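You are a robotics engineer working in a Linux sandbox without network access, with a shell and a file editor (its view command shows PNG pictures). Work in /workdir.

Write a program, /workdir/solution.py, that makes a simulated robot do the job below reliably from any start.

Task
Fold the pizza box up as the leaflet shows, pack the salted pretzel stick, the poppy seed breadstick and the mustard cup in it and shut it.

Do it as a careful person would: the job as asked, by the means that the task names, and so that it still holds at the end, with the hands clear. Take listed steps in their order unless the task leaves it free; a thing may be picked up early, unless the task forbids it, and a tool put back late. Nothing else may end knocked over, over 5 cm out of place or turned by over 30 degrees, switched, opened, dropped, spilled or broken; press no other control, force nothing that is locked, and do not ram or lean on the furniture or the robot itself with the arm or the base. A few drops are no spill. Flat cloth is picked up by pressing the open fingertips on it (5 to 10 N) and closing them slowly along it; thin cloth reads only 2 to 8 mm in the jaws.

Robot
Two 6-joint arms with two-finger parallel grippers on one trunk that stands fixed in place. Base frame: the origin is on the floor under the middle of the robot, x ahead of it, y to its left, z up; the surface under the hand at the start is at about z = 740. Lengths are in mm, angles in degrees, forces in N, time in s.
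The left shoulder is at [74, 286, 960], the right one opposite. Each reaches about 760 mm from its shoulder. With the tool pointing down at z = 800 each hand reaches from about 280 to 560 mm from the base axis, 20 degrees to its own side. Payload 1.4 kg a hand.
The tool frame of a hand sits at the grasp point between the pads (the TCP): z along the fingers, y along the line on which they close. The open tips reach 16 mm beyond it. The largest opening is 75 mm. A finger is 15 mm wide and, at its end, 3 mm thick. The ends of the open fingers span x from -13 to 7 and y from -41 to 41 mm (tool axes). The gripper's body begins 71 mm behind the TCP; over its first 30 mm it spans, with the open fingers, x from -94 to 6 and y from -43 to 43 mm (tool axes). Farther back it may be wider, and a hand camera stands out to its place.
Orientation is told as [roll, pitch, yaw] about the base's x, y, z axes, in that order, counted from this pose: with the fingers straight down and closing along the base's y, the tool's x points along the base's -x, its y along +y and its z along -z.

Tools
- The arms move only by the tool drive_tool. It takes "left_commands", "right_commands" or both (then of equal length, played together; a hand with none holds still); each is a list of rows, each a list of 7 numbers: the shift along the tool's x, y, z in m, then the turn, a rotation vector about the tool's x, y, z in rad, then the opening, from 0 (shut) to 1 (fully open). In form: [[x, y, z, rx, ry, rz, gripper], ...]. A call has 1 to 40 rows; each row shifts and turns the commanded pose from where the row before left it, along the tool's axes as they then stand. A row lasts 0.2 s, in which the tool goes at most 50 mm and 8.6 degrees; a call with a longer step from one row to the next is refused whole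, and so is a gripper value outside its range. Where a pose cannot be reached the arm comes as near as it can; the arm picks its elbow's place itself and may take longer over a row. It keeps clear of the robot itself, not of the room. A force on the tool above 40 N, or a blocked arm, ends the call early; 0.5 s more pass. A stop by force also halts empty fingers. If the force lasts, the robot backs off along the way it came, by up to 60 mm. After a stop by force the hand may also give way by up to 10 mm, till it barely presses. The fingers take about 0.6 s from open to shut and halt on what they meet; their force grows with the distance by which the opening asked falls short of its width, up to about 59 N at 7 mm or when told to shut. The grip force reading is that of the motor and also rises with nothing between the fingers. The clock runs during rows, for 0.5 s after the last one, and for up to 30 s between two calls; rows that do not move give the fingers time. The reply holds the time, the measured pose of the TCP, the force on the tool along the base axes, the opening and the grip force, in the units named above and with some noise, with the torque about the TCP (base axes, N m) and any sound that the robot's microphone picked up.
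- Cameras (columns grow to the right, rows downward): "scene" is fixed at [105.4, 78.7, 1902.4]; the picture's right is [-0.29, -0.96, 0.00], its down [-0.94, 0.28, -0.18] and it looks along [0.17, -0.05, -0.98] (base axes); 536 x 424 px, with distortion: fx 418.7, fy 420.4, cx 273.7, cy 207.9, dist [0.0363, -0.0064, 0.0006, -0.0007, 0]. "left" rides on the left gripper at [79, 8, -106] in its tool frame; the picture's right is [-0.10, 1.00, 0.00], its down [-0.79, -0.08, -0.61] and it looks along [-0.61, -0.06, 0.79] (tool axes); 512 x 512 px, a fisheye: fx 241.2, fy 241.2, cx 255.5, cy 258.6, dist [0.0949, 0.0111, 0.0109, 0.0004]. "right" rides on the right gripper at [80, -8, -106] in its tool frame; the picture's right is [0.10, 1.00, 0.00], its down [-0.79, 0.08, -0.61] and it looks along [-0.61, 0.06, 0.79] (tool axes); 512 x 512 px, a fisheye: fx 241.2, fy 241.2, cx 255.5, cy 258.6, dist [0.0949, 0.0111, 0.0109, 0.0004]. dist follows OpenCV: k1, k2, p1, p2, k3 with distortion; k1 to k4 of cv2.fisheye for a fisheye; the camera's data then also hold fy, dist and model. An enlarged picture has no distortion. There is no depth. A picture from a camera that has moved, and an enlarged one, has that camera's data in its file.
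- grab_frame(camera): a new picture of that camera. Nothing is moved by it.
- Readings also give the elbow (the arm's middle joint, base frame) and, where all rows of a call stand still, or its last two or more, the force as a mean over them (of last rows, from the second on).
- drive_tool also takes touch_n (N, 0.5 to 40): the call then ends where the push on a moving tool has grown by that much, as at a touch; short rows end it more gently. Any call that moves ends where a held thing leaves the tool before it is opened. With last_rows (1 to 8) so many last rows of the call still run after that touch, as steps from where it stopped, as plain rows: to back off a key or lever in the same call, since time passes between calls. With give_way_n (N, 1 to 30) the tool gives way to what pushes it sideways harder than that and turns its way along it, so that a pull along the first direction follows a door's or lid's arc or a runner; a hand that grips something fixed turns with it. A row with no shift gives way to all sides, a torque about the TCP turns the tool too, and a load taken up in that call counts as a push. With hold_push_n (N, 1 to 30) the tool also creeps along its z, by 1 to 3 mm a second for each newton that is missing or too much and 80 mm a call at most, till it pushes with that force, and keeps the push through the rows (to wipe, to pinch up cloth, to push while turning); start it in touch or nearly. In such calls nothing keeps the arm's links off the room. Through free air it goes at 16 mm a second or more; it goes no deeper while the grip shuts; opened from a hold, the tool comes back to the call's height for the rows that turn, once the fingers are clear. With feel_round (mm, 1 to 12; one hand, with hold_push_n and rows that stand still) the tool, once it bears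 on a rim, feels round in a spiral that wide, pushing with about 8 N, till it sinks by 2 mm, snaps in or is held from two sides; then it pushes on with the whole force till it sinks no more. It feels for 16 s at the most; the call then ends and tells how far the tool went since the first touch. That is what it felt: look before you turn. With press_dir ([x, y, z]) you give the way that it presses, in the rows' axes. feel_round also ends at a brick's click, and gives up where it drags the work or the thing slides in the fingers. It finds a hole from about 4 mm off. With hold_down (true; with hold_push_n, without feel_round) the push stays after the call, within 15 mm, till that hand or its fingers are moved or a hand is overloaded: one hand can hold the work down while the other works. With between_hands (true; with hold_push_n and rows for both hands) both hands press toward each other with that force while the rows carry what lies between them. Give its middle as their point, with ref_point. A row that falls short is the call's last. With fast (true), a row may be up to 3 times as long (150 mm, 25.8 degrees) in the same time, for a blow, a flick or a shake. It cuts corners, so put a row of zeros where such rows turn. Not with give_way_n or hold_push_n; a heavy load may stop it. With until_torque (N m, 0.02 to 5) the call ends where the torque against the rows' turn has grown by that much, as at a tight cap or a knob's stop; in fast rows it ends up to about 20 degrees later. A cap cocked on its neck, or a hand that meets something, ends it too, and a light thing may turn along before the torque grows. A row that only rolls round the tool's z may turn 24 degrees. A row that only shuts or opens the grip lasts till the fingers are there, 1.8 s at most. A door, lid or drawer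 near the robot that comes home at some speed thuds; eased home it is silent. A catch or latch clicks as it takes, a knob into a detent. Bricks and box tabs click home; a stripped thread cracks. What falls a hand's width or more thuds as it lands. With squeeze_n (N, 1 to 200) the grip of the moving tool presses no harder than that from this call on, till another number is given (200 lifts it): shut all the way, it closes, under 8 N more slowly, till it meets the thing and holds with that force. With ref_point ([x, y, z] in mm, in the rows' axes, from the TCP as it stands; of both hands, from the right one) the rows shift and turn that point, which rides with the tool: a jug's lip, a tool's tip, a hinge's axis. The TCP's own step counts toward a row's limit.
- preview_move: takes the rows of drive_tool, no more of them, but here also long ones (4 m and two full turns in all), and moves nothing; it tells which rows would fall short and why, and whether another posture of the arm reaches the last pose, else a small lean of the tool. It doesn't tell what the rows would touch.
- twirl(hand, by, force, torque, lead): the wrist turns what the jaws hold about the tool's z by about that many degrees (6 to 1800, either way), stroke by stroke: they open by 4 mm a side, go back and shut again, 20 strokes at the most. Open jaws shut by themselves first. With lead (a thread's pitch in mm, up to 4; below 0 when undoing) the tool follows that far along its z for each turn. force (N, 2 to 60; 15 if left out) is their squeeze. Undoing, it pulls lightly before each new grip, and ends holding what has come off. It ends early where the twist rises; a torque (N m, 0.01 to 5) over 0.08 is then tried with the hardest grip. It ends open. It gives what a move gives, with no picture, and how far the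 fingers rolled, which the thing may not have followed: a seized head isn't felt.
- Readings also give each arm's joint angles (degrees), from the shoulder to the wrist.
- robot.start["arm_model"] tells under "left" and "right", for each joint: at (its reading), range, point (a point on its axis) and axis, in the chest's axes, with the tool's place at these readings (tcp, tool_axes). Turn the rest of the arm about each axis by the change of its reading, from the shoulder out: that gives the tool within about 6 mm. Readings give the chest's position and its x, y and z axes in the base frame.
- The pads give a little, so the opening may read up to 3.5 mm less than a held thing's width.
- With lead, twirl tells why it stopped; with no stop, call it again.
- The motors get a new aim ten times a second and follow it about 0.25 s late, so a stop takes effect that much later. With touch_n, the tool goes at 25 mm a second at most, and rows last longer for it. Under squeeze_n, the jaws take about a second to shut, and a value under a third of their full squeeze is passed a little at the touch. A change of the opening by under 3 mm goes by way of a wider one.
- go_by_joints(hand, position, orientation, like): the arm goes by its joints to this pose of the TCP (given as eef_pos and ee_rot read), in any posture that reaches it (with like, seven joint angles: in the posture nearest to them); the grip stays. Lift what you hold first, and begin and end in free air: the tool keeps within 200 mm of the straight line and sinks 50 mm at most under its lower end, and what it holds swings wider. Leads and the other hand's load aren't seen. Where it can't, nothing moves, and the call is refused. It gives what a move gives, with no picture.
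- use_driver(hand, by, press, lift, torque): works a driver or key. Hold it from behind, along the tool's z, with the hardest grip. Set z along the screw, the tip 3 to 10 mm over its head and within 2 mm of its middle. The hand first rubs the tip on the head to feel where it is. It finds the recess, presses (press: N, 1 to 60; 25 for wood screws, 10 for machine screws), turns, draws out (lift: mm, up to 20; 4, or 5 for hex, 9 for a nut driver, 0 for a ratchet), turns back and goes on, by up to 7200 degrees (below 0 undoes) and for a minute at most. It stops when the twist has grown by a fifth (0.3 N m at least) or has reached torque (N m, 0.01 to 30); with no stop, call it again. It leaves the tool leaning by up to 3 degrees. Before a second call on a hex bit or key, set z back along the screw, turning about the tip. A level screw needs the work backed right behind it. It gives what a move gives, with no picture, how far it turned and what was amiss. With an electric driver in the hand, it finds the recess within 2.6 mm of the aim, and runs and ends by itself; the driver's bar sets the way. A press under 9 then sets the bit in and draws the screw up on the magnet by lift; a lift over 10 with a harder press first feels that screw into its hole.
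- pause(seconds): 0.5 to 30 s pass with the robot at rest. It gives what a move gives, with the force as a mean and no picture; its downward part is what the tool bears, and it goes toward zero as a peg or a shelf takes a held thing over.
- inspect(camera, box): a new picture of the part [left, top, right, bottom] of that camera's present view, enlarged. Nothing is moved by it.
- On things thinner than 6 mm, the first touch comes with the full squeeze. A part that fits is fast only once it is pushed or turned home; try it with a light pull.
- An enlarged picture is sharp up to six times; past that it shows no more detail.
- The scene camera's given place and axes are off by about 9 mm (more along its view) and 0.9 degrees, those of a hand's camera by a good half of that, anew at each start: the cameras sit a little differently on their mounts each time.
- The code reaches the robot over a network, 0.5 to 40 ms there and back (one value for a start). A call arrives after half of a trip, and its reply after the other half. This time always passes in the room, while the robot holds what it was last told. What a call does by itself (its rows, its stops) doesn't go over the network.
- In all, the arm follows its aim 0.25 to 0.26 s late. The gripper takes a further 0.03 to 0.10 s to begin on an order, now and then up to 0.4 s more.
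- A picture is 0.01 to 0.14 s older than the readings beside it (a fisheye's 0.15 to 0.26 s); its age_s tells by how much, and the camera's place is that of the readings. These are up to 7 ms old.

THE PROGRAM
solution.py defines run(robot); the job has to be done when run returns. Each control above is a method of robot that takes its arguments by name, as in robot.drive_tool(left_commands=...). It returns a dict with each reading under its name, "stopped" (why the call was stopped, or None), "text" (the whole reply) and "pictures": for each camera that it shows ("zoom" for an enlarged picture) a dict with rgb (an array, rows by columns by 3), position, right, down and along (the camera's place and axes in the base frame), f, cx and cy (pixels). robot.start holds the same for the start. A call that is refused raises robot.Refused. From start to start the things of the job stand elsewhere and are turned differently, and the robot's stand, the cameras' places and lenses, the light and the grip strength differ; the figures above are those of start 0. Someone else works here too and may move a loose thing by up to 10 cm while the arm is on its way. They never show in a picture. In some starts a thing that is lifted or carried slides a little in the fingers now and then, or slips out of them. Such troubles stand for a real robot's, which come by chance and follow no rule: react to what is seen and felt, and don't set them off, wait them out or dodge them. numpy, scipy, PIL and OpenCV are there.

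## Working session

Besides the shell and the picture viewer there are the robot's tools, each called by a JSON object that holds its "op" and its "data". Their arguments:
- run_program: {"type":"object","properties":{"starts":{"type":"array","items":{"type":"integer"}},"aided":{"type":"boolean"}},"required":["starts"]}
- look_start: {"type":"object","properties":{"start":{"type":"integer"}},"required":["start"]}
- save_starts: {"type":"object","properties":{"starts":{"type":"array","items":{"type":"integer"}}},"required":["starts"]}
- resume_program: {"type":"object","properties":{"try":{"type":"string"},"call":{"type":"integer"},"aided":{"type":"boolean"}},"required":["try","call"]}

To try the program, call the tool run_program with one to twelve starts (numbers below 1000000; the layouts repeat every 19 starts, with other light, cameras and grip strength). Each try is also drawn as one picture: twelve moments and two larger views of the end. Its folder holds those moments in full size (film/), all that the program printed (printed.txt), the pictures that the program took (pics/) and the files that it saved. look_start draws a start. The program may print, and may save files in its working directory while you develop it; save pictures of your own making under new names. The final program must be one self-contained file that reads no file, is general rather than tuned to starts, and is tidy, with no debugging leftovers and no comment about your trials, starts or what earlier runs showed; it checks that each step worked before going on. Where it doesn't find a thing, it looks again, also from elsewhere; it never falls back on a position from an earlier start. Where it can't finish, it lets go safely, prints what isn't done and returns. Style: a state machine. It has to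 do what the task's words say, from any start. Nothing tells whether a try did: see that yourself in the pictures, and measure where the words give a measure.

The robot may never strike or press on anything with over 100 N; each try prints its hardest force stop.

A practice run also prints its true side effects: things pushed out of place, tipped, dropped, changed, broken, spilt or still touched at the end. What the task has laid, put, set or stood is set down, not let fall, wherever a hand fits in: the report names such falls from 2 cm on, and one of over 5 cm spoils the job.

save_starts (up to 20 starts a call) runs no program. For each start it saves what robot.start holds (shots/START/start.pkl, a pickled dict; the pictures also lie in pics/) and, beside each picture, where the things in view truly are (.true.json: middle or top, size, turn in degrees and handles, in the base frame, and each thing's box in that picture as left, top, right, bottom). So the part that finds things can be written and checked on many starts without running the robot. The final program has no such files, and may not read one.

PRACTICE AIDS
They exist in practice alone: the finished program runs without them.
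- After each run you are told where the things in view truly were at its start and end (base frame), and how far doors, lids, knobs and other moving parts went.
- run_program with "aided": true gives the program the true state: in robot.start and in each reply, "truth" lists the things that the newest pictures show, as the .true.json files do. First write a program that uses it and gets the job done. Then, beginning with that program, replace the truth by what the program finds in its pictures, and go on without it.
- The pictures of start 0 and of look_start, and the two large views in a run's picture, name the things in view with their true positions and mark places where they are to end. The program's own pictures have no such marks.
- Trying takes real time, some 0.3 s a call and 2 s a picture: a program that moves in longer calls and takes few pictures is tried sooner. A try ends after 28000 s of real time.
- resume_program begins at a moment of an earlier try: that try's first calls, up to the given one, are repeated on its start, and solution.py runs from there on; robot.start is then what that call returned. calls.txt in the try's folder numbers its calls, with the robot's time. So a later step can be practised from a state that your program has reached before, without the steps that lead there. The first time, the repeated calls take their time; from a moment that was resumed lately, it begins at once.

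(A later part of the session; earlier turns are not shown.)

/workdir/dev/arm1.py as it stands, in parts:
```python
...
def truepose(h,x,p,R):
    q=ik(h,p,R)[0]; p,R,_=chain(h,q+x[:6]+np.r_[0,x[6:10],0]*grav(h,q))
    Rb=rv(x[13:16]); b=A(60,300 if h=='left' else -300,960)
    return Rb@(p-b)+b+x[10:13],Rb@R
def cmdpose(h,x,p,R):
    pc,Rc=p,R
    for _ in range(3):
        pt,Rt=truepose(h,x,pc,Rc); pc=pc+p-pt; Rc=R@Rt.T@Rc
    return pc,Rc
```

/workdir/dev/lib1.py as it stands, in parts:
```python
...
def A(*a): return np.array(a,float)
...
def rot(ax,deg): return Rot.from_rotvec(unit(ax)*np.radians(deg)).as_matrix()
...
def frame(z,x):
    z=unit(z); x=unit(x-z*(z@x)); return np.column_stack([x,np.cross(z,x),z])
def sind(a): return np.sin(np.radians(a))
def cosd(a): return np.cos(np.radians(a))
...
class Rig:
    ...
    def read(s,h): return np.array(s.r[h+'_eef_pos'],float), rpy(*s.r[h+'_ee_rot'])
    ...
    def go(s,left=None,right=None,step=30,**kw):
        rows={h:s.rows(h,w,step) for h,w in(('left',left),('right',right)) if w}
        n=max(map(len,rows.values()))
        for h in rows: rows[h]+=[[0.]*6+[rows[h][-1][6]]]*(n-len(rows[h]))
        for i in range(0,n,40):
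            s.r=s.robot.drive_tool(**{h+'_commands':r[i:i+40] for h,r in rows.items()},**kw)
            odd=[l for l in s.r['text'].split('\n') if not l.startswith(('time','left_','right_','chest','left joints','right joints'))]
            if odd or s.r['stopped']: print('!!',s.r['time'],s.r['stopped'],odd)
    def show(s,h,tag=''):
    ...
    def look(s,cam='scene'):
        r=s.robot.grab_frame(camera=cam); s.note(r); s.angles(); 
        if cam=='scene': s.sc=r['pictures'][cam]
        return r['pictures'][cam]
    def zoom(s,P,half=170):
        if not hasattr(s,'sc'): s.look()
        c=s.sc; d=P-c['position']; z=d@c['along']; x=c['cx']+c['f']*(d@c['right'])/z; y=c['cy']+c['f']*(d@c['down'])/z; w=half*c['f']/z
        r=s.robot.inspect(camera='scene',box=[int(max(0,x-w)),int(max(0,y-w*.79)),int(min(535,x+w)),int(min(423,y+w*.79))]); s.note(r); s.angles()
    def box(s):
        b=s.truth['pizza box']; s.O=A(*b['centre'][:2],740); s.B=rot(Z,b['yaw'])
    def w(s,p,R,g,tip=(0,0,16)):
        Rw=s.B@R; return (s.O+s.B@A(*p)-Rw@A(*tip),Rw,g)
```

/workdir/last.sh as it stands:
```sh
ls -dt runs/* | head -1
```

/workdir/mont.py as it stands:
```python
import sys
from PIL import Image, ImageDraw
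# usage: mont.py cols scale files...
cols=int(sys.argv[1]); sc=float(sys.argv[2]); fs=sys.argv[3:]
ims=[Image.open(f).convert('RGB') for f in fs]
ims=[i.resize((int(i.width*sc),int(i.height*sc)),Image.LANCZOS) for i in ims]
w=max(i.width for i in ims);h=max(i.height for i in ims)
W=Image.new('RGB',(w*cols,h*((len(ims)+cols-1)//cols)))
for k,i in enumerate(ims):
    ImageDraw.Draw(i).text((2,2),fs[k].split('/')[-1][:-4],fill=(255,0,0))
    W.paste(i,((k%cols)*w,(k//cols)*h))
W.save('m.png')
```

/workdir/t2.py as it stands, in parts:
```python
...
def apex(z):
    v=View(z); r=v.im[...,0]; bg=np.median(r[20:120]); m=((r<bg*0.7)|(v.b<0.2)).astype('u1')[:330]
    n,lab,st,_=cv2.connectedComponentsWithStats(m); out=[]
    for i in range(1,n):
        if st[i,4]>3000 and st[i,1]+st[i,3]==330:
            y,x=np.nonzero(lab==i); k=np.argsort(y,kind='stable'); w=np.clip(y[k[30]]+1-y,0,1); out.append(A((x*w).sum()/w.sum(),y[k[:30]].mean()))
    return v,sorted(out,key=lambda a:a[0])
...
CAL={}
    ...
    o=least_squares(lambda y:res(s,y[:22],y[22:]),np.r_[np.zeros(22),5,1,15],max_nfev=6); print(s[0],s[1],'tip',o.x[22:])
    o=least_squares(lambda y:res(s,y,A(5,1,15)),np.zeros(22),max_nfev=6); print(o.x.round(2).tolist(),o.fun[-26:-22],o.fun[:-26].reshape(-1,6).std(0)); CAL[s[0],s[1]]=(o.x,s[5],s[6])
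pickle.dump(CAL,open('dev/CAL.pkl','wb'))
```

```bash
cd /workdir; sed -i 's/A(5,1,15)/A(4.5,2.3,15.3)/' t2.py; python3 t2.py | grep -v array | grep -v tip | cut -c1-250; cp t2.py dev/offline_cal.py
python3 - <<'E' > dev/cal12.py
import pickle,numpy as np
C=pickle.load(open('dev/CAL.pkl','rb'))
print('CAL={')
for h in('left','right'): print(repr(h),':[np.array(a) for a in',[a.round(4).tolist() for a in C[12,h]],'],')
print('}')
E
cat > dev/rig2.py <<'E'
class Rig2(Rig):
    def rows(s,h,way,step):
        return Rig.rows(s,h,[(*cmdpose(h,CAL[h][0],p,R),g) for p,R,g in way],step)
    def tip(s,h,tip=(0,0,16)):
        p,R=truepose(h,CAL[h][0],*s.read(h)); return s.B.T@(p+R@A(*tip)-s.O)
    def show(s,h,tag='',tip=(0,0,16)):
        print(tag,h[0],'tip',s.tip(h,tip),'F',s.B.T@s.r[h+'_ft_force'],'g',s.r[h+'_grip_width'])
    def dump(s):
        print('CMD={'+','.join(f"'{h}':(A(*{p.round(3).tolist()}),Rot.from_rotvec({Rot.from_matrix(R).as_rotvec().round(5).tolist()}).as_matrix(),{g})" for h,(p,R,g) in s.cmd.items())+'}',file=open('cmd.py','w'))
E
cat > mk.sh <<'E'
cat dev/lib1.py dev/vis1.py dev/arm1.py dev/cal12.py dev/rig2.py - > solution.py
E
sh mk.sh <<'E'
def run(robot):
    G=Rig2(robot); G.box(); G.B=rot(Z,5.75); w=G.w
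    RL=frame(A(0.15,-0.3,-1),A(-0.3,1,0))
    RR=frame(A(sind(10),0,-cosd(10)),-Y)
    tip=(0,39,16)
    G.go(left=[w((20,80,60),RL,0)],right=[w((-40,-50,60),RR,.25,tip)]*3)
    robot.inspect(camera='right',box=[160,170,350,360]); print(G.r['right_grip_width'])
    G.go(right=[w((-40,-50,60),RR,1,tip)]*4)
    robot.inspect(camera='right',box=[160,170,350,360]); print(G.r['right_grip_width'])
    for z in (15,8,4,1,-2):
        G.go(left=[w((20,80,z),RL,0)],right=[w((-153,-50,z),RR,1,tip)]); G.show('left',z); G.show('right',z,tip)
    G.go(left=[w((20,80,-15),RL,0)]);G.show('left')
    G.look('right')
    for u in (-148,-143,-138):
        G.go(right=[w((u,-50,-1),RR,1,tip)]); G.show('right',u,tip)
    G.look('right')
    for th,r in ((10,41),(25,40),(45,38),(70,35),(90,35)):
        G.go(right=[w((-96.5-r*cosd(th),-50,r*sind(th)),RR,1,tip)],step=5); G.show('right',th,tip); G.look('right')
    G.go(right=[w((-150,-50,30),RR,1,tip),w((-150,-50,100),RR,1,tip)],step=10); G.look('right')
    robot.pause(seconds=10); G.look('right')
E
```

```text
[0.01, -0.54, 0.54, 1.8, 0.16, -1.11, 0.05, 0.09, 0.39, 0.75, 11.52, -1.34, -2.41, 0.28, -0.54, 0.0, 1.57, 0.74, -4.42, -0.37, 0.18, -0.18] [-0.8 -0.2  0.2  0.1] [1.2 1.4 1.1 1.9 1.6 1.5]
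[-0.4, -0.25, 0.63, -0.81, 1.51, -4.3, 0.05, -0.03, 0.52, 0.91, -1.43, -4.11, -2.67, -0.04, -0.89, -0.1, 5.31, 0.34, 0.88, -0.33, 0.16, -0.27] [ 0.5  0.5 -0.7 -0. ] [1.  1.2 0.7 1.2 0.9 1. ]
[-0.41, -0.01, 0.18, -0.2, 1.68, -1.2, 0.03, 0.11, 0.36, 0.58, 2.97, -2.58, -1.65, -0.02, -0.83, -0.1, -3.2, -1.59, 7.16, -0.29, -0.2, 0.27] [-1.1 -0.4 -0.2  1.2] [1.8 1.7 1.8 1.5 1.3 1.2]
[0.3, -0.68, 0.74, 1.48, -0.96, -1.29, 0.07, 0.02, 0.48, 0.69, 10.12, -0.02, -3.29, 0.16, -0.66, 0.07, -6.34, 0.85, 1.51, -0.21, 0.11, 0.68] [ 0.1 -0.1  0.2  0.1] [1.2 1.5 0.7 1.2 1.1 1.4]
```

{"op": "run_program", "data": {"starts": [12], "aided": true}}

```text
start 12: the program ran to its end; ended at 33 s after 29 calls; force stops 0; side effects: none; picture: runs/007_start12/film.png
truly, at the start (base frame, mm): pizza box middle [417.0, -61.0, 741.0], turned 6.0 degrees; salted pretzel stick middle [316.0, -386.0, 766.0], turned 55.0 degrees; pizza box inside top [417.0, -59.0, 743.0], turned 6.0 degrees; poppy seed breadstick middle [372.0, -429.0, 766.0], turned 50.0 degrees; mustard cup middle [230.0, 421.0, 755.0], turned 170.0 degrees; pizza box left front ear middle [309.0, -200.0, 741.0], turned to -0.0 degrees (shut 90.0, open 0.0); pizza box inner wall middle [436.0, -245.0, 741.0], turned to 0.0 degrees (shut 90.0, open 0.0); pizza box wall top middle [433.0, -217.0, 741.0], turned to -0.0 degrees (shut 90.0, open 0.0); pizza box front wall middle [430.0, -188.0, 741.0], turned to -0.0 degrees (shut 90.0, open 0.0); white serving board middle [344.0, -408.0, 746.0], turned -37.0 degrees; pizza box lid flap middle [381.0, 304.0, 741.0], turned to 0.0 degrees (shut 90.0, open 0.0); pizza box left side middle [296.0, -73.0, 741.0], turned to 0.0 degrees (shut 90.0,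 open 0.0); pizza box left lid wing middle [281.0, 179.0, 741.0], turned to 0.0 degrees (shut 90.0, open 0.0); pizza box right front ear middle [551.0, -176.0, 741.0], turned to -0.0 degrees (shut 90.0, open 0.0); pizza box lid middle [393.0, 187.0, 741.0], turned to 0.0 degrees (shut 90.0, open 0.0); pizza box left back ear middle [283.0, 53.0, 741.0], turned to 0.0 degrees (shut 90.0, open 0.0)
truly, at the end (base frame, mm): pizza box middle [424.0, -60.0, 742.0], turned 7.0 degrees; salted pretzel stick middle [316.0, -386.0, 766.0], turned 55.0 degrees; pizza box inside top [424.0, -58.0, 743.0], turned 7.0 degrees; poppy seed breadstick middle [372.0, -429.0, 766.0], turned 50.0 degrees; mustard cup middle [230.0, 421.0, 755.0], turned 170.0 degrees; pizza box back wall middle [409.0, 66.0, 742.0], turned to -0.0 degrees (shut 90.0, open 0.0); pizza box lid middle [395.0, 187.0, 742.0], turned to 0.0 degrees (shut 90.0, open 0.0); pizza box left back ear middle [288.0, 51.0, 742.0], turned to 0.0 degrees (shut 90.0, open 0.0); pizza box right back ear middle [530.0, 80.0, 742.0], turned to 0.0 degrees (shut 90.0, open 0.0); pizza box left side middle [303.0, -75.0, 741.0], turned to -0.0 degrees (shut 90.0, open 0.0); pizza box left front ear middle [318.0, -201.0, 742.0], turned to 0.0 degrees (shut 90.0, open 0.0); pizza box left lid wing middle [283.0, 178.0, 742.0], turned to 0.0 degrees (shut 90.0, open 0.0); pizza box right lid wing middle [506.0, 204.0, 741.0], turned to 0.0 degrees (shut 90.0, open 0.0); pizza box right side middle [546.0, -46.0, 741.0], turned to 0.0 degrees (shut 90.0, open 0.0); pizza box front wall middle [439.0, -186.0, 742.0], turned to 0.0 degrees (shut 90.0, open 0.0); pizza box wall top middle [443.0, -215.0, 742.0], turned to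 -0.0 degrees (shut 90.0, open 0.0)
truly, parts that move: pizza box left front ear turns from 90 (shut) to 0 (open) degrees: -0 at the start, -0 to -0 on the way, 0 at the end; pizza box inner wall turns from 90 (shut) to 0 (open) degrees: 0 at the start, 0 to 0 on the way, -0 at the end; pizza box wall top turns from 90 (shut) to 0 (open) degrees: -0 at the start, -0 to -0 on the way, -0 at the end; pizza box front wall turns from 90 (shut) to 0 (open) degrees: -0 at the start, -0 to -0 on the way, 0 at the end; pizza box lid flap turns from 90 (shut) to 0 (open) degrees: 0 at the start, 0 to 0 on the way, 0 at the end; pizza box left side turns from 90 (shut) to 0 (open) degrees: 0 at the start, 0 to 0 on the way, -0 at the end; pizza box left lid wing turns from 90 (shut) to 0 (open) degrees: 0 at the start, 0 to 0 on the way, 0 at the end; pizza box right front ear turns from 90 (shut) to 0 (open) degrees: -0 at the start, -0 to -0 on the way, -0 at the end
!! 3.9 None ['left hand out of reach, approached as far as the arm can: row 14 (row 14: the arm would meet the other arm; short by 29.0 mm and 5.0 degrees)']
18.6
75.0
15 l tip [  7.3 134.   39.6] F [ 1.2 -0.2  1.2] g 0.0
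15 r tip [-151.   -48.7   14.8] F [ 4.   2.3 -1.5] g 75.0
8 l tip [  6. 135.  32.] F [ 0.6 -0.5  1.8] g 0.0
8 r tip [-150.3  -47.6   10.4] F [ 0.2 -1.2  2.5] g 75.0
4 l tip [  6.3 134.7  28.5] F [0.3 1.6 1.5] g 0.0
4 r tip [-151.2  -48.5    5.7] F [-0.4 -0.5  0.4] g 75.0
1 l tip [  6.  135.1  26. ] F [ 0.1 -0.5  1.3] g 0.0
1 r tip [-151.4  -48.3    3.4] F [0.8 0.1 1.5] g 75.0
-2 l tip [  6.1 134.8  22.1] F [-2.9  2.4  2.9] g 0.0
-2 r tip [-151.2  -48.6    0.5] F [-1.2  0.2  2. ] g 75.0
 l tip [  5.  135.7   9.2] F [-0.3 -1.1  0.7] g 0.0
   T [417.0, -61.0, 741.0] 6.0 0 {}
-148 r tip [-148.6  -49.    -0.5] F [-2.9 -1.1  1.1] g 75.0
-143 r tip [-145.4  -49.6   -0.3] F [-4.  -1.7  2.3] g 75.0
-138 r tip [-141.   -50.3    0.1] F [-2.6 -2.2  0.7] g 75.0
   T [424.0, -60.0, 742.0] 7.0 0 {}
10 r tip [-138.6  -51.     4.6] F [-0.8  0.1 -1.2] g 75.0
   T [424.0, -60.0, 742.0] 7.0 0 {}
25 r tip [-134.6  -49.6   15.6] F [-0.2  0.5 -2.2] g 75.0
   T [424.0, -60.0, 742.0] 7.0 0 {}
45 r tip [-125.7  -50.5   24.6] F [-0.8 -0.5 -2.7] g 75.0
   T [424.0, -60.0, 742.0] 7.0 0 {}
70 r tip [-108.8  -49.5   33.9] F [-2.2 -0.9  0.2] g 75.0
   T [424.0, -60.0, 742.0] 7.0 0 {}
90 r tip [-96.8 -49.4  35.9] F [-2.4 -1.7 -1. ] g 75.0
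   T [424.0, -60.0, 742.0] 7.0 0 {}
   T [424.0, -60.0, 742.0] 7.0 0 {}
   T [424.0, -60.0, 742.0] 7.0 0 {}
```

```bash
cd /workdir; d=$(sh last.sh); python3 mont.py 5 0.7 $(ls $d/pics/*right.png | grep -v 000_| head -10)
cat > t.py <<'E'
exec(open('dev/offline_cal.py').read().split('sets=[]')[0])
import glob,sys
d=[]
for f in sorted(glob.glob(sys.argv[1]+'/pics/*zoom.png'))[:2]:
    c=json.load(open(f[:-3]+'json'));c['rgb']=cv2.imread(f)[...,::-1]; a=apex(c)[1]; print(a,np.linalg.norm(a[0]-a[-1]))
E
python3 t.py $d
```

```text
[array([205.4, 192.6]), array([297.3, 200.1])] 92.23872782472398
[array([ 84.2, 182.3]), array([412.8, 209.3])] 329.6729458333166
```

View /workdir/m.png

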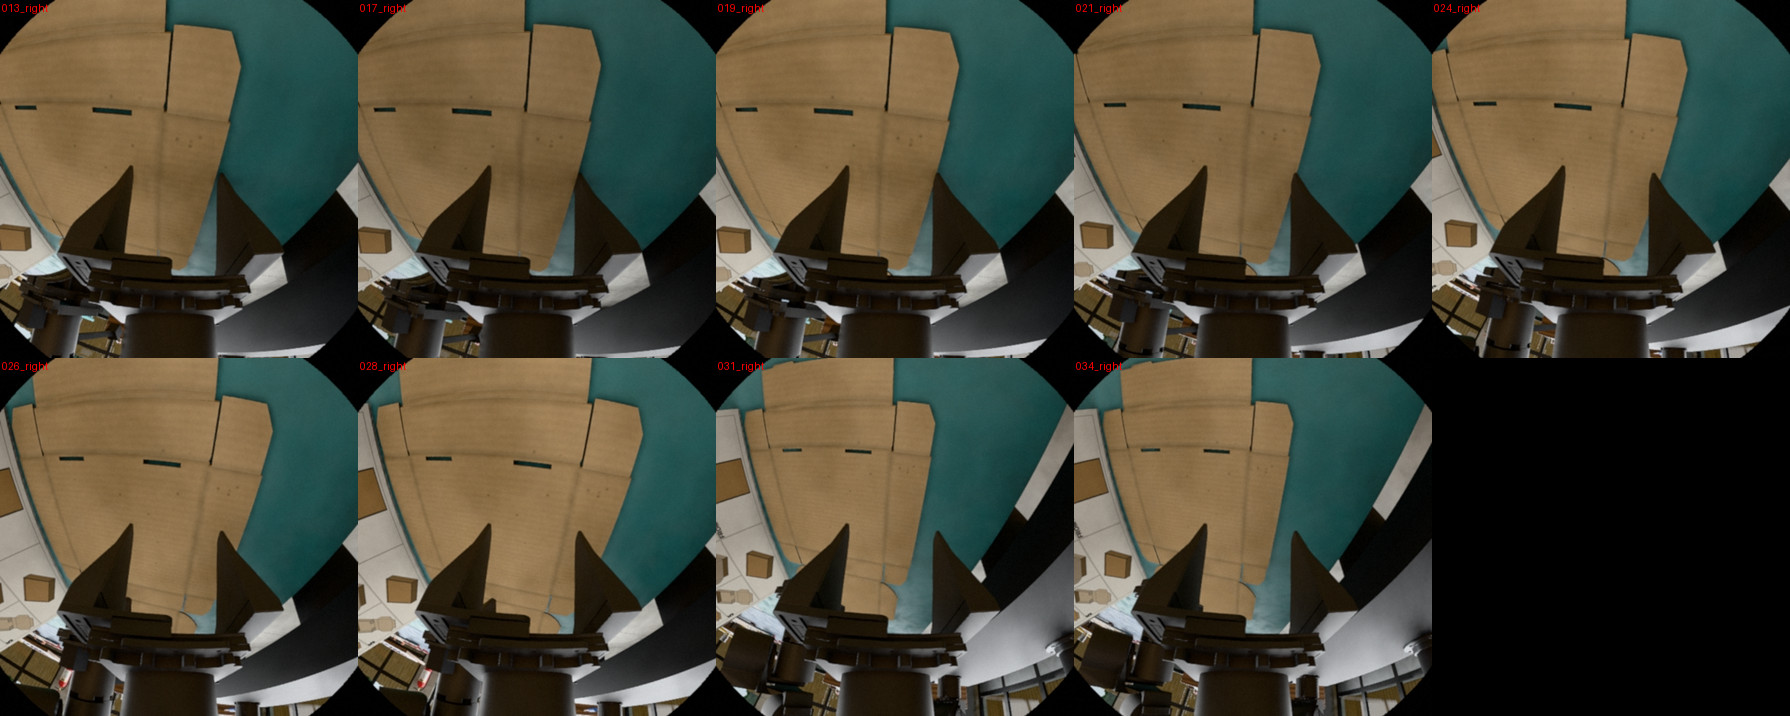

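```bash
cd /workdir
sh mk.sh <<'E'
def run(robot):
    G=Rig2(robot); G.box(); G.B=rot(Z,5.75); w=G.w
    RL=frame(A(0.1,-0.55,-1),A(-0.3,1,0))
    RR=frame(A(sind(10),0.3,-cosd(10)),-Y)
    tip=(5,38.5,15.5)
    G.go(left=[w((80,40,40),RL,0)],right=[w((-153,-50,40),RR,1,tip)]*3)
    for z in (8,3,0):
        G.go(left=[w((80,40,z),RL,0)],right=[w((-153,-50,z),RR,1,tip)]); G.show('left',z); G.show('right',z,tip)
    G.go(left=[w((80,46,-20),RL,0)]);G.show('left')
    G.look('right')
    for u in (-148,-143,-138,-134):
        G.go(right=[w((u,-50,-1),RR,1,tip)]); G.show('right',u,tip)
    G.look('right')
    for th,r in ((12,38),(28,38),(45,36),(70,35),(90,35)):
        G.go(right=[w((-96.5-r*cosd(th),-50,r*sind(th)),RR,1,tip)],step=5); G.show('right',th,tip); G.look('right')
    G.go(right=[w((-150,-50,30),RR,1,tip),w((-150,-50,100),RR,1,tip)],step=10); G.look('right')
    robot.pause(seconds=10); G.look('right'); G.dump()
E
```

```text
(no output)
```

{"op": "run_program", "data": {"starts": [12], "aided": true}}

```text
start 12: the program ran to its end; ended at 30 s after 25 calls; force stops 0; side effects: snack box is still touched; picture: runs/008_start12/film.png
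truly, at the start (base frame, mm): pizza box middle [417.0, -61.0, 741.0], turned 6.0 degrees; salted pretzel stick middle [316.0, -386.0, 766.0], turned 55.0 degrees; pizza box inside top [417.0, -59.0, 743.0], turned 6.0 degrees; poppy seed breadstick middle [372.0, -429.0, 766.0], turned 50.0 degrees; mustard cup middle [230.0, 421.0, 755.0], turned 170.0 degrees; pizza box left front ear middle [309.0, -200.0, 741.0], turned to -0.0 degrees (shut 90.0, open 0.0); pizza box inner wall middle [436.0, -245.0, 741.0], turned to 0.0 degrees (shut 90.0, open 0.0); pizza box wall top middle [433.0, -217.0, 741.0], turned to -0.0 degrees (shut 90.0, open 0.0); pizza box front wall middle [430.0, -188.0, 741.0], turned to -0.0 degrees (shut 90.0, open 0.0); white serving board middle [344.0, -408.0, 746.0], turned -37.0 degrees; pizza box lid flap middle [381.0, 304.0, 741.0], turned to 0.0 degrees (shut 90.0, open 0.0); pizza box left side middle [296.0, -73.0, 741.0], turned to 0.0 degrees (shut 90.0, open 0.0); pizza box left lid wing middle [281.0, 179.0, 741.0], turned to 0.0 degrees (shut 90.0, open 0.0); pizza box right front ear middle [551.0, -176.0, 741.0], turned to -0.0 degrees (shut 90.0, open 0.0); pizza box lid middle [393.0, 187.0, 741.0], turned to 0.0 degrees (shut 90.0, open 0.0); pizza box left back ear middle [283.0, 53.0, 741.0], turned to 0.0 degrees (shut 90.0, open 0.0)
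truly, at the end (base frame, mm): pizza box middle [420.0, -63.0, 741.0], turned 6.0 degrees; salted pretzel stick middle [316.0, -386.0, 766.0], turned 55.0 degrees; pizza box inside top [420.0, -61.0, 743.0], turned 6.0 degrees; poppy seed breadstick middle [372.0, -429.0, 766.0], turned 50.0 degrees; mustard cup middle [230.0, 421.0, 755.0], turned 170.0 degrees; pizza box right side middle [542.0, -50.0, 742.0], turned to 0.0 degrees (shut 90.0, open 0.0); pizza box right back ear middle [528.0, 76.0, 742.0], turned to 0.0 degrees (shut 90.0, open 0.0); pizza box back wall middle [407.0, 64.0, 741.0], turned to 0.0 degrees (shut 90.0, open 0.0); pizza box left side middle [299.0, -75.0, 742.0], turned to 0.1 degrees (shut 90.0, open 0.0); pizza box left front ear middle [312.0, -202.0, 742.0], turned to -0.0 degrees (shut 90.0, open 0.0); leaflet middle [674.0, 10.0, 873.0], turned -86.0 degrees; pizza box right front ear middle [555.0, -177.0, 742.0], turned to -0.0 degrees (shut 90.0, open 0.0); pizza box front wall middle [433.0, -190.0, 742.0], turned to 0.0 degrees (shut 90.0, open 0.0); pizza box wall top middle [436.0, -218.0, 742.0], turned to -0.0 degrees (shut 90.0, open 0.0); pizza box right lid wing middle [506.0, 200.0, 741.0], turned to 0.0 degrees (shut 90.0, open 0.0); pizza box left back ear middle [286.0, 51.0, 742.0], turned to 0.0 degrees (shut 90.0, open 0.0)
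truly, parts that move: pizza box left front ear turns from 90 (shut) to 0 (open) degrees: -0 at the start, -0 to -0 on the way, -0 at the end; pizza box inner wall turns from 90 (shut) to 0 (open) degrees: 0 at the start, 0 to 0 on the way, -0 at the end; pizza box wall top turns from 90 (shut) to 0 (open) degrees: -0 at the start, -0 to -0 on the way, -0 at the end; pizza box front wall turns from 90 (shut) to 0 (open) degrees: -0 at the start, -0 to -0 on the way, 0 at the end; pizza box lid flap turns from 90 (shut) to 0 (open) degrees: 0 at the start, 0 to 0 on the way, 0 at the end; pizza box left side turns from 90 (shut) to 0 (open) degrees: 0 at the start, 0 to 0.1 on the way, 0.1 at the end; pizza box left lid wing turns from 90 (shut) to 0 (open) degrees: 0 at the start, 0 to 0 on the way, 0 at the end; pizza box right front ear turns from 90 (shut) to 0 (open) degrees: -0 at the start, -0 to -0 on the way, -0 at the end
8 l tip [83.9 39.3 12.6] F [ 1.5 -0.2  1.6] g 0.0
8 r tip [-152.1  -49.9    9.9] F [-0.1 -0.5  1.7] g 75.0
3 l tip [83.1 39.4  7.5] F [ 7.1 -4.  -0.6] g 0.0
3 r tip [-151.5  -50.7    4.1] F [-1.2 -0.5  1.1] g 75.0
0 l tip [82.6 39.9  4.9] F [-1.8  2.8  1.1] g 0.0
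0 r tip [-151.3  -50.4    1.4] F [0.9 1.3 1.5] g 75.0
 l tip [83.1 40.2  3.5] F [ 2.9 -1.2  9.4] g 0.0
   T [417.0, -61.0, 741.0] 6.0 0 {}
-148 r tip [-150.5  -50.8   -0.1] F [-2.7  0.2  0.7] g 75.0
-143 r tip [-149.9  -51.1   -0.4] F [-4.  -0.8  3. ] g 75.0
-138 r tip [-147.9  -51.3   -0.4] F [-3.9 -1.   3.5] g 75.0
-134 r tip [-147.7  -51.5   -0.5] F [-4.5 -0.2  3.9] g 75.0
   T [418.0, -61.0, 741.0] 6.0 0 {}
12 r tip [-143.5  -51.5    3.7] F [-0.4  0.6 -1.5] g 75.0
   T [420.0, -63.0, 741.0] 6.0 0 {}
28 r tip [-133.2  -49.    15.7] F [ 1.5  0.6 -2.8] g 75.0
   T [420.0, -63.0, 741.0] 6.0 0 {}
45 r tip [-124.2  -49.    23.9] F [-0.8  0.5 -0.9] g 75.0
   T [420.0, -63.0, 741.0] 6.0 0 {}
70 r tip [-109.3  -48.5   32.9] F [-2.7 -0.6  0. ] g 75.0
   T [420.0, -63.0, 741.0] 6.0 0 {}
90 r tip [-96.5 -49.3  35.7] F [-2.7 -1.2 -0.4] g 75.0
   T [420.0, -63.0, 741.0] 6.0 0 {}
   T [420.0, -63.0, 741.0] 6.0 0 {}
   T [420.0, -63.0, 741.0] 6.0 0 {}
```

```bash
cd /workdir; cat >> dev/rig2.py <<'E'
    def rebox(s):
        C={'pizza box':(0,0),'left side':None,'lid':(0,249.2),'back wall':(0,127),'front wall':(0,-127.3),'inner wall':(0,-184.7),'lid flap':(0,366.7)}
        PV={'left side':(-96.5,0),'right side':(96.5,0),'back wall':(0,101.5),'front wall':(0,-101.5)}
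        a=[(0,0)];b=[s.fresh['pizza box']['centre'][:2]] if 'pizza box' in s.fresh else [s.truth['pizza box']['centre'][:2]]
        for k,v in s.fresh.items():
            if k in PV: a.append(PV[k]); b.append(v['pivot'][:2])
            if C.get(k) and k!='pizza box' and v['centre'][2]<744: a.append(C[k]); b.append(v['centre'][:2])
        a=np.array(a)@[1,1j];b=np.array(b)@[1,1j]; z=((b-b.mean())*np.conj(a-a.mean())).sum()+1e4*np.exp(1j*np.radians(s.truth['pizza box']['yaw'])); z/=abs(z); o=b.mean()-z*a.mean()
        s.O=A(o.real,o.imag,740); s.B=rz(np.degrees(np.angle(z)))
E
sh mk.sh <<'E'
def run(robot):
    G=Rig2(robot); G.rebox(); w=G.w
    RL=frame(A(0.1,-0.55,-1),A(-0.3,1,0))
    G.go(left=[w((80,40,40),RL,0)])
    for tilt,sx in((60,0),(45,0),(25,0),(5,0)):
        RR=frame(A(sind(tilt),sx,-cosd(tilt)),-Y); g=0.5
        tip=(0,g*37.5+2,15.5)
        G.go(left=[w((80,40,10),RL,0)],right=[w((-155,-50,40),RR,g,tip)]*3)
        G.go(left=[w((80,40,0),RL,0),w((70,50,-30),RL,0)],right=[w((-153,-50,-1),RR,g,tip)],step=8); G.show('right',tilt,tip)
        for u in (-140,-120):
            G.go(right=[w((u,-50,-1),RR,g,tip)],step=4); G.show('right',u,tip)
        G.look('right'); robot.inspect(camera='right',box=[220,170,350,300])
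        for z in (8,20):
            G.go(right=[w((-120,-50,z),RR,g,tip)],step=2); G.show('right',z,tip); G.look('right')
        G.go(left=[w((80,40,10),RL,0)],right=[w((-160,-50,20),RR,g,tip),w((-160,-50,60),RR,g,tip)],step=10); G.look('right'); G.rebox()
        if G.truth['left side']['now']>3: break
    G.dump()
E
```

```text
(no output)
```

{"op": "run_program", "data": {"starts": [12], "aided": true}}

```text
start 12: the program ran to its end; ended at 56 s after 49 calls; force stops 0; side effects: none; picture: runs/009_start12/film.png
truly, at the start (base frame, mm): pizza box middle [417.0, -61.0, 741.0], turned 6.0 degrees; salted pretzel stick middle [316.0, -386.0, 766.0], turned 55.0 degrees; pizza box inside top [417.0, -59.0, 743.0], turned 6.0 degrees; poppy seed breadstick middle [372.0, -429.0, 766.0], turned 50.0 degrees; mustard cup middle [230.0, 421.0, 755.0], turned 170.0 degrees; pizza box left front ear middle [309.0, -200.0, 741.0], turned to -0.0 degrees (shut 90.0, open 0.0); pizza box inner wall middle [436.0, -245.0, 741.0], turned to 0.0 degrees (shut 90.0, open 0.0); pizza box wall top middle [433.0, -217.0, 741.0], turned to -0.0 degrees (shut 90.0, open 0.0); pizza box front wall middle [430.0, -188.0, 741.0], turned to -0.0 degrees (shut 90.0, open 0.0); white serving board middle [344.0, -408.0, 746.0], turned -37.0 degrees; pizza box lid flap middle [381.0, 304.0, 741.0], turned to 0.0 degrees (shut 90.0, open 0.0); pizza box left side middle [296.0, -73.0, 741.0], turned to 0.0 degrees (shut 90.0, open 0.0); pizza box left lid wing middle [281.0, 179.0, 741.0], turned to 0.0 degrees (shut 90.0, open 0.0); pizza box right front ear middle [551.0, -176.0, 741.0], turned to -0.0 degrees (shut 90.0, open 0.0); pizza box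 lid middle [393.0, 187.0, 741.0], turned to 0.0 degrees (shut 90.0, open 0.0); pizza box left back ear middle [283.0, 53.0, 741.0], turned to 0.0 degrees (shut 90.0, open 0.0)
truly, at the end (base frame, mm): pizza box middle [417.0, -61.0, 741.0], turned 6.0 degrees; salted pretzel stick middle [316.0, -386.0, 766.0], turned 55.0 degrees; pizza box inside top [417.0, -59.0, 743.0], turned 6.0 degrees; poppy seed breadstick middle [372.0, -429.0, 766.0], turned 50.0 degrees; mustard cup middle [230.0, 421.0, 755.0], turned 170.0 degrees; pizza box right side middle [539.0, -49.0, 741.0], turned to 0.0 degrees (shut 90.0, open 0.0); pizza box right back ear middle [526.0, 77.0, 741.0], turned to 0.0 degrees (shut 90.0, open 0.0); pizza box back wall middle [405.0, 66.0, 741.0], turned to -0.0 degrees (shut 90.0, open 0.0); pizza box left front ear middle [309.0, -200.0, 741.0], turned to -0.0 degrees (shut 90.0, open 0.0); pizza box left side middle [296.0, -73.0, 741.0], turned to 0.0 degrees (shut 90.0, open 0.0); leaflet middle [674.0, 10.0, 873.0], turned -86.0 degrees; pizza box right front ear middle [551.0, -176.0, 741.0], turned to -0.0 degrees (shut 90.0, open 0.0); pizza box front wall middle [430.0, -188.0, 741.0], turned to -0.0 degrees (shut 90.0, open 0.0); pizza box wall top middle [433.0, -217.0, 741.0], turned to -0.0 degrees (shut 90.0, open 0.0); pizza box right lid wing middle [504.0, 202.0, 741.0], turned to 0.0 degrees (shut 90.0, open 0.0); pizza box inner wall middle [436.0, -245.0, 741.0], turned to 0.0 degrees (shut 90.0, open 0.0)
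truly, parts that move: pizza box left front ear turns from 90 (shut) to 0 (open) degrees: -0 at the start, -0 to -0 on the way, -0 at the end; pizza box inner wall turns from 90 (shut) to 0 (open) degrees: 0 at the start, 0 to 0 on the way, 0 at the end; pizza box wall top turns from 90 (shut) to 0 (open) degrees: -0 at the start, -0 to -0 on the way, -0 at the end; pizza box front wall turns from 90 (shut) to 0 (open) degrees: -0 at the start, -0 to -0 on the way, -0 at the end; pizza box lid flap turns from 90 (shut) to 0 (open) degrees: 0 at the start, 0 to 0 on the way, 0 at the end; pizza box left side turns from 90 (shut) to 0 (open) degrees: 0 at the start, 0 to 0 on the way, 0 at the end; pizza box left lid wing turns from 90 (shut) to 0 (open) degrees: 0 at the start, 0 to 0 on the way, 0 at the end; pizza box right front ear turns from 90 (shut) to 0 (open) degrees: -0 at the start, -0 to -0 on the way, -0 at the end
!! 8.0 None ["right hand out of reach, approached as far as the arm can: row 15 (row 15: the arm would meet the robot's body; short by 13.0 mm and 8.0 degrees)"]
!! 8.8 None ["right hand out of reach, approached as far as the arm can: row 1 (row 1: the arm would meet the robot's body; short by 7.0 mm and 0.0 degrees)"]
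60 r tip [-155.   -58.7   50.8] F [ 0.6 -0.6 -1.8] g 37.0
-140 r tip [-142.7  -59.7   50.6] F [-1.6 -0.   1.2] g 37.0
-120 r tip [-124.7  -63.4   50.2] F [-1.2 -0.1  1.8] g 37.0
   T [417.0, -61.0, 741.0] 6.0 0 {}
8 r tip [-124.3  -63.    56.8] F [-0.5 -0.  -1.5] g 37.0
   T [417.0, -61.0, 741.0] 6.0 0 {}
20 r tip [-123.3  -63.9   69.3] F [-0.6  0.8 -3. ] g 37.0
   T [417.0, -61.0, 741.0] 6.0 0 {}
   T [417.0, -61.0, 741.0] 6.0 0 {}
45 r tip [-155.3  -58.    53.6] F [-0.3  0.2  2.3] g 37.0
-140 r tip [-144.5  -60.    51.5] F [-1.3 -1.2  0.2] g 37.0
-120 r tip [-124.6  -62.7   49.6] F [-1.8  1.4  0.4] g 37.0
   T [417.0, -61.0, 741.0] 6.0 0 {}
8 r tip [-123.4  -62.1   56.9] F [ 0.6  0.3 -1.6] g 37.0
   T [417.0, -61.0, 741.0] 6.0 0 {}
20 r tip [-123.6  -63.5   67.9] F [-0.7  0.1 -1.3] g 37.0
   T [417.0, -61.0, 741.0] 6.0 0 {}
   T [417.0, -61.0, 741.0] 6.0 0 {}
25 r tip [-154.9  -57.2   53.6] F [ 0.3 -0.2  0.6] g 37.0
-140 r tip [-145.   -59.3   51.5] F [-1.5 -0.6  0.6] g 37.0
-120 r tip [-124.6  -62.2   50.3] F [-2.  -0.8  1.2] g 37.0
   T [417.0, -61.0, 741.0] 6.0 0 {}
8 r tip [-123.4  -63.5   56.8] F [ 0.   1.3 -4.1] g 37.0
   T [417.0, -61.0, 741.0] 6.0 0 {}
20 r tip [-123.5  -63.6   69.5] F [-2.  -1.1 -1. ] g 37.0
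   T [417.0, -61.0, 741.0] 6.0 0 {}
   T [417.0, -61.0, 741.0] 6.0 0 {}
5 r tip [-154.8  -57.    54.7] F [ 0.1 -0.8  1.1] g 37.0
-140 r tip [-143.6  -59.5   51.1] F [-2.  -1.3  0.5] g 37.0
-120 r tip [-123.2  -61.6   50.3] F [-2.3 -0.9 -0.2] g 37.0
   T [417.0, -61.0, 741.0] 6.0 0 {}
8 r tip [-123.   -63.5   55.9] F [-0.1  0.3 -1.2] g 37.0
   T [417.0, -61.0, 741.0] 6.0 0 {}
20 r tip [-123.4  -64.9   68.5] F [ 0.  -0.6 -1.5] g 37.0
   T [417.0, -61.0, 741.0] 6.0 0 {}
   T [417.0, -61.0, 741.0] 6.0 0 {}
```

```bash
cd /workdir; python3 - <<'E'
s=open('dev/lib1.py').read()
s=s.replace("if odd or s.r['stopped']: print('!!',s.r['time'],s.r['stopped'],odd)","""if odd or s.r['stopped']: print('!!',s.r['time'],s.r['stopped'],str(odd)[-130:])
            if s.r['stopped'] or 'out of reach' in str(odd):
                for h in rows:
                    if s.r['stopped'] or h+' hand out' in str(odd): s.cmd[h]=(*s.read(h),s.cmd[h][2])""")
open('dev/lib1.py','w').write(s)
s=open('solution.py').read(); s=s[s.index('def run'):].replace("((60,0),(45,0),(25,0),(5,0))","((45,.3),(55,.5),(25,0),(5,0))")
open('e.py','w').write(s)
E
sh mk.sh < e.py
```

```text
(no output)
```

{"op": "run_program", "data": {"starts": [12], "aided": true}}

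```text
start 12: the program ran to its end; ended at 54 s after 49 calls; force stops 0; side effects: none; picture: runs/010_start12/film.png
truly, at the start (base frame, mm): pizza box middle [417.0, -61.0, 741.0], turned 6.0 degrees; salted pretzel stick middle [316.0, -386.0, 766.0], turned 55.0 degrees; pizza box inside top [417.0, -59.0, 743.0], turned 6.0 degrees; poppy seed breadstick middle [372.0, -429.0, 766.0], turned 50.0 degrees; mustard cup middle [230.0, 421.0, 755.0], turned 170.0 degrees; pizza box left front ear middle [309.0, -200.0, 741.0], turned to -0.0 degrees (shut 90.0, open 0.0); pizza box inner wall middle [436.0, -245.0, 741.0], turned to 0.0 degrees (shut 90.0, open 0.0); pizza box wall top middle [433.0, -217.0, 741.0], turned to -0.0 degrees (shut 90.0, open 0.0); pizza box front wall middle [430.0, -188.0, 741.0], turned to -0.0 degrees (shut 90.0, open 0.0); white serving board middle [344.0, -408.0, 746.0], turned -37.0 degrees; pizza box lid flap middle [381.0, 304.0, 741.0], turned to 0.0 degrees (shut 90.0, open 0.0); pizza box left side middle [296.0, -73.0, 741.0], turned to 0.0 degrees (shut 90.0, open 0.0); pizza box left lid wing middle [281.0, 179.0, 741.0], turned to 0.0 degrees (shut 90.0, open 0.0); pizza box right front ear middle [551.0, -176.0, 741.0], turned to -0.0 degrees (shut 90.0, open 0.0); pizza box lid middle [393.0, 187.0, 741.0], turned to 0.0 degrees (shut 90.0, open 0.0); pizza box left back ear middle [283.0, 53.0, 741.0], turned to 0.0 degrees (shut 90.0, open 0.0)
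truly, at the end (base frame, mm): pizza box middle [448.0, -65.0, 741.0], turned 10.0 degrees; salted pretzel stick middle [316.0, -386.0, 766.0], turned 55.0 degrees; pizza box inside top [448.0, -63.0, 743.0], turned 10.0 degrees; poppy seed breadstick middle [372.0, -429.0, 766.0], turned 50.0 degrees; mustard cup middle [230.0, 421.0, 755.0], turned 170.0 degrees; pizza box right side middle [568.0, -44.0, 742.0], turned to 0.1 degrees (shut 90.0, open 0.0); pizza box left side middle [328.0, -85.0, 741.0], turned to -0.0 degrees (shut 90.0, open 0.0); pizza box right back ear middle [547.0, 81.0, 742.0], turned to 0.0 degrees (shut 90.0, open 0.0); pizza box left front ear middle [349.0, -211.0, 742.0], turned to 0.0 degrees (shut 90.0, open 0.0); pizza box back wall middle [427.0, 61.0, 742.0], turned to 0.0 degrees (shut 90.0, open 0.0); leaflet middle [685.0, 14.0, 873.0], turned -83.0 degrees; pizza box right front ear middle [590.0, -170.0, 742.0], turned to 1.0 degrees (shut 90.0, open 0.0); pizza box front wall middle [469.0, -190.0, 742.0], turned to 0.0 degrees (shut 90.0, open 0.0); pizza box left back ear middle [306.0, 40.0, 742.0], turned to 0.0 degrees (shut 90.0, open 0.0); pizza box wall top middle [474.0, -219.0, 742.0], turned to -0.0 degrees (shut 90.0, open 0.0); pizza box inner wall middle [479.0, -247.0, 742.0], turned to -0.0 degrees (shut 90.0, open 0.0)
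truly, parts that move: pizza box left front ear turns from 90 (shut) to 0 (open) degrees: -0 at the start, -0 to -0 on the way, 0 at the end; pizza box inner wall turns from 90 (shut) to 0 (open) degrees: 0 at the start, 0 to 0 on the way, -0 at the end; pizza box wall top turns from 90 (shut) to 0 (open) degrees: -0 at the start, -0 to -0 on the way, -0 at the end; pizza box front wall turns from 90 (shut) to 0 (open) degrees: -0 at the start, -0 to -0 on the way, 0 at the end; pizza box lid flap turns from 90 (shut) to 0 (open) degrees: 0 at the start, 0 to 0 on the way, 0 at the end; pizza box left side turns from 90 (shut) to 0 (open) degrees: 0 at the start, 0 to 0 on the way, -0 at the end; pizza box left lid wing turns from 90 (shut) to 0 (open) degrees: 0 at the start, 0 to 0 on the way, 0 at the end; pizza box right front ear turns from 90 (shut) to 0 (open) degrees: -0 at the start, -0 to 1 on the way, 1 at the end
, approached as far as the arm can: row 1 (row 1: the arm would meet the robot's body; short by 8.0 mm and 5.0 degrees)"]
55 r tip [-154.7  -51.1   19.4] F [ 2.1  0.6 -1.3] g 37.0
UNREACH right [ 288.1 -126.2  767.1] [  54.2   56.7  172.8 -107.4  -15.3   67.6] 94.79808954717244
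!! 20.9 None  of reach, approached as far as the arm can: row 1 (row 1: the arm would meet the robot's body; short by 3.0 mm and 2.0 degrees)"]
-140 r tip [-154.8  -51.1   19.4] F [ 0.3 -0.6 -0.2] g 37.0
UNREACH right [ 308.2 -124.2  767. ] [  49.1   52.7  170.2 -101.4  -11.    70.4] 106.18951338764954
!! 21.7 None  of reach, approached as far as the arm can: row 1 (row 1: the arm would meet the robot's body; short by 3.0 mm and 1.0 degrees)"]
-120 r tip [-153.3  -49.6   20.7] F [ 0.6 -0.7  2.3] g 37.0
   T [418.0, -61.0, 741.0] 6.0 0 {}
UNREACH right [ 308.3 -124.2  776.1] [ 49.1  48.2 171.3 -97.9 -11.   70.4] 101.36910809159436
8 r tip [-153.3  -49.7   20.6] F [0.7 0.1 2. ] g 37.0
   T [418.0, -61.0, 741.0] 6.0 0 {}
UNREACH right [ 308.5 -124.2  788.3] [ 49.   41.6 172.5 -92.5 -10.9  70.4] 95.90547263822263
20 r tip [-151.4  -49.7   31.5] F [-1.4  0.3 -2.6] g 37.0
   T [418.0, -61.0, 741.0] 6.0 0 {}
UNREACH right [ 268.3 -128.1  788.6] [  60.1   48.4  177.9 -103.3  -20.4   64.2] 72.22284365534185
!! 28.5 None  of reach, approached as far as the arm can: row 1 (row 1: the arm would meet the robot's body; short by 4.0 mm and 0.0 degrees)"]
   T [418.0, -61.0, 741.0] 6.0 0 {}
25 r tip [-153.6  -50.8   -0.2] F [0.1 0.7 1.8] g 37.0
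-140 r tip [-147.3  -53.6   -0.5] F [-3.4 -1.6  3.7] g 37.0
-120 r tip [-129.2  -54.6   -0.2] F [-4.4 -1.3  2.7] g 37.0
   T [436.0, -64.0, 741.0] 9.0 0 {}
8 r tip [-127.4  -54.9    4.1] F [-1.3  0.2 -1.3] g 37.0
   T [436.0, -64.0, 741.0] 9.0 0 {'right front ear': 0.6}
20 r tip [-123.8  -51.1   17.3] F [ 1.1  0.4 -4.2] g 37.0
   T [436.0, -64.0, 741.0] 9.0 0 {'right front ear': 0.6}
   T [436.0, -64.0, 741.0] 9.0 0 {'right front ear': 0.6}
5 r tip [-153.7  -49.4    1.2] F [-0.   0.4  1.1] g 37.0
-140 r tip [-148.6  -51.8   -0.6] F [-6.9 -0.6  3.6] g 37.0
-120 r tip [-137.1  -54.3    0.8] F [-4.   0.2  3.1] g 37.0
   T [447.0, -65.0, 741.0] 9.0 0 {'right front ear': 1.0}
8 r tip [-130.9  -54.2    3.3] F [-0.7  1.4 -1.8] g 37.0
   T [448.0, -65.0, 741.0] 10.0 0 {'right front ear': 1.0}
20 r tip [-123.9  -50.1   17.1] F [-0.2  0.4 -2. ] g 37.0
   T [448.0, -65.0, 741.0] 10.0 0 {'right front ear': 1.0}
   T [448.0, -65.0, 741.0] 10.0 0 {'right front ear': 1.0}
```

```bash
cd /workdir; d=$(sh last.sh); head -c 1200 $d/printed.txt | cut -c1-150; python3 mont.py 4 0.9 $(ls $d/pics/*zoom.png)
```

```text
!! 9.8 None  of reach, approached as far as the arm can: row 4 (row 4: the arm would meet the robot's body; short by 7.0 mm and 0.0 degrees)"]
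45 r tip [-153.4  -50.4   19.2] F [-1.6 -0.4  2.7] g 37.0
!! 10.7 None  of reach, approached as far as the arm can: row 2 (row 2: the arm would meet the robot's body; short by 3.0 mm and 0.0 degrees)"]
-140 r tip [-153.4  -50.4   19.2] F [ 0.  -1.6  2.1] g 37.0
-120 r tip [-118.3  -49.3    2.6] F [-2.4  0.2  3.8] g 37.0
   T [418.0, -61.0, 741.0] 6.0 0 {}
8 r tip [-119.9  -50.     7.2] F [-0.7  0.4 -1.5] g 37.0
   T [418.0, -61.0, 741.0] 6.0 0 {}
20 r tip [-119.6  -50.2   19.8] F [ 1.7  2.1 -6.7] g 37.0
   T [418.0, -61.0, 741.0] 6.0 0 {}
!! 18.6 None  of reach, approached as far as the arm can: row 5 (row 5: the arm would meet the robot's body; short by 7.0 mm and 0.0 degrees)"]
   T [418.0, -61.0, 741.0] 6.0 0 {}
UNREACH right [ 273.7 -127.6  809. ] [ 58.4  32.1 179.1 -88.4 -18.9  65.2] 67.11833863354455
UNREACH right [ 273.7 -127.6  809. ] [ 58.4  32.1 179.1 -88.4 -18.9  65.2] 67.11833863354455
UNREACH right [ 273.7 -127.6  809. ] [ 58.4  32.1 179.1 -88.4 -18.9  65.2] 67.11833863354455
!! 19.4 None of reach, approached as far as the arm c
```

View /workdir/m.png

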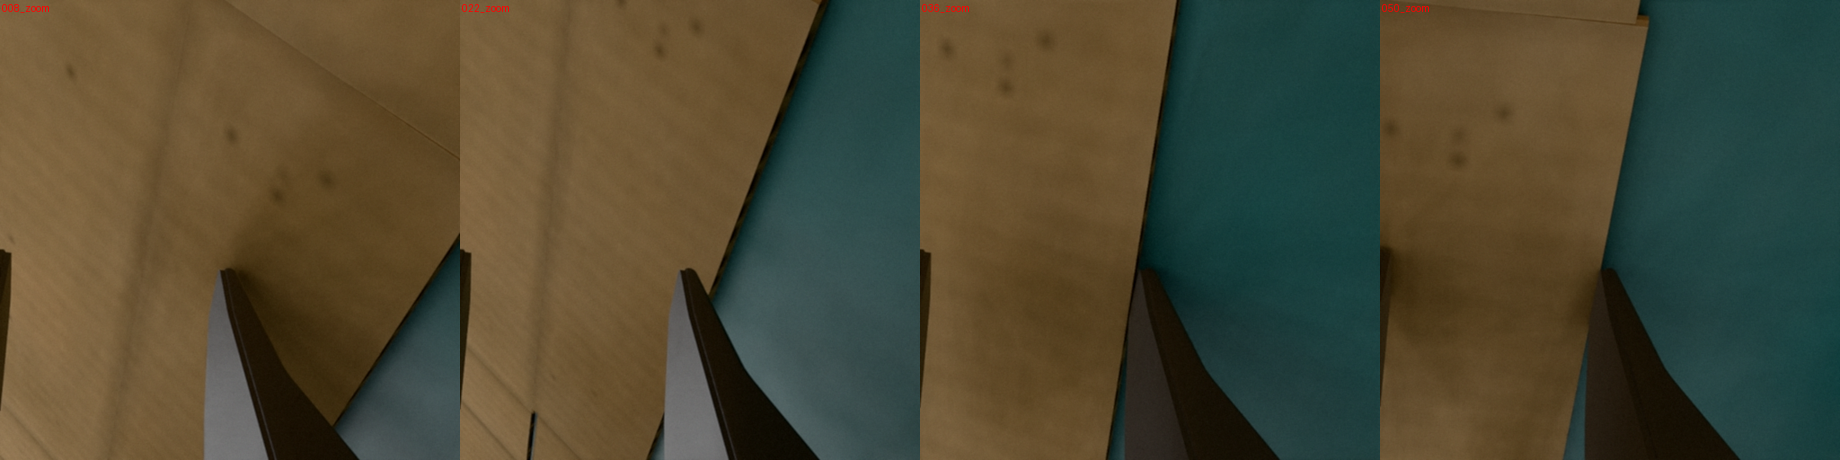

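```bash
cd /workdir
sh mk.sh <<'E'
def run(robot):
    G=Rig2(robot); G.rebox(); w=G.w
    h='right'
    def P(z,tilt,wd,u=-76):
        return w((u,0,z),frame(A(-sind(tilt),0,-cosd(tilt)),-Y),wd/75,(0,-wd/2-1,15.5))
    def show(t):
        wd=G.r[h+'_grip_width']; print(t,'in',G.tip(h,(0,-wd/2,15.5)),'out',G.tip(h,(0,wd/2,15.5)),'F',G.r[h+'_ft_force'],wd,G.r[h+'_grasp_force'])
    G.go(right=[P(30,-4,75)]*2)
    G.go(right=[P(0,-4,75)],step=8); show('down')
    G.go(right=[P(-30,0,75)],step=8); show('press')
    G.go(right=[P(-30,0,69)]*3); show('sq'); G.look(h)
    for t,wd in((6,65.5),(12,62),(20,58)):
        G.go(right=[P(-30,t,wd)],step=2); show(t); G.look(h)
    G.go(right=[P(-20,0,50)],step=3); show('b'); G.look(h)
    G.go(right=[P(-20,0,25,-85)],step=3); show('c'); G.look(h)
    G.go(right=[P(10,0,25,-85),P(10,0,75,-60),P(70,0,75,-60)],step=8); show('up'); G.look(h)
    G.dump()
E
```

```text
(no output)
```

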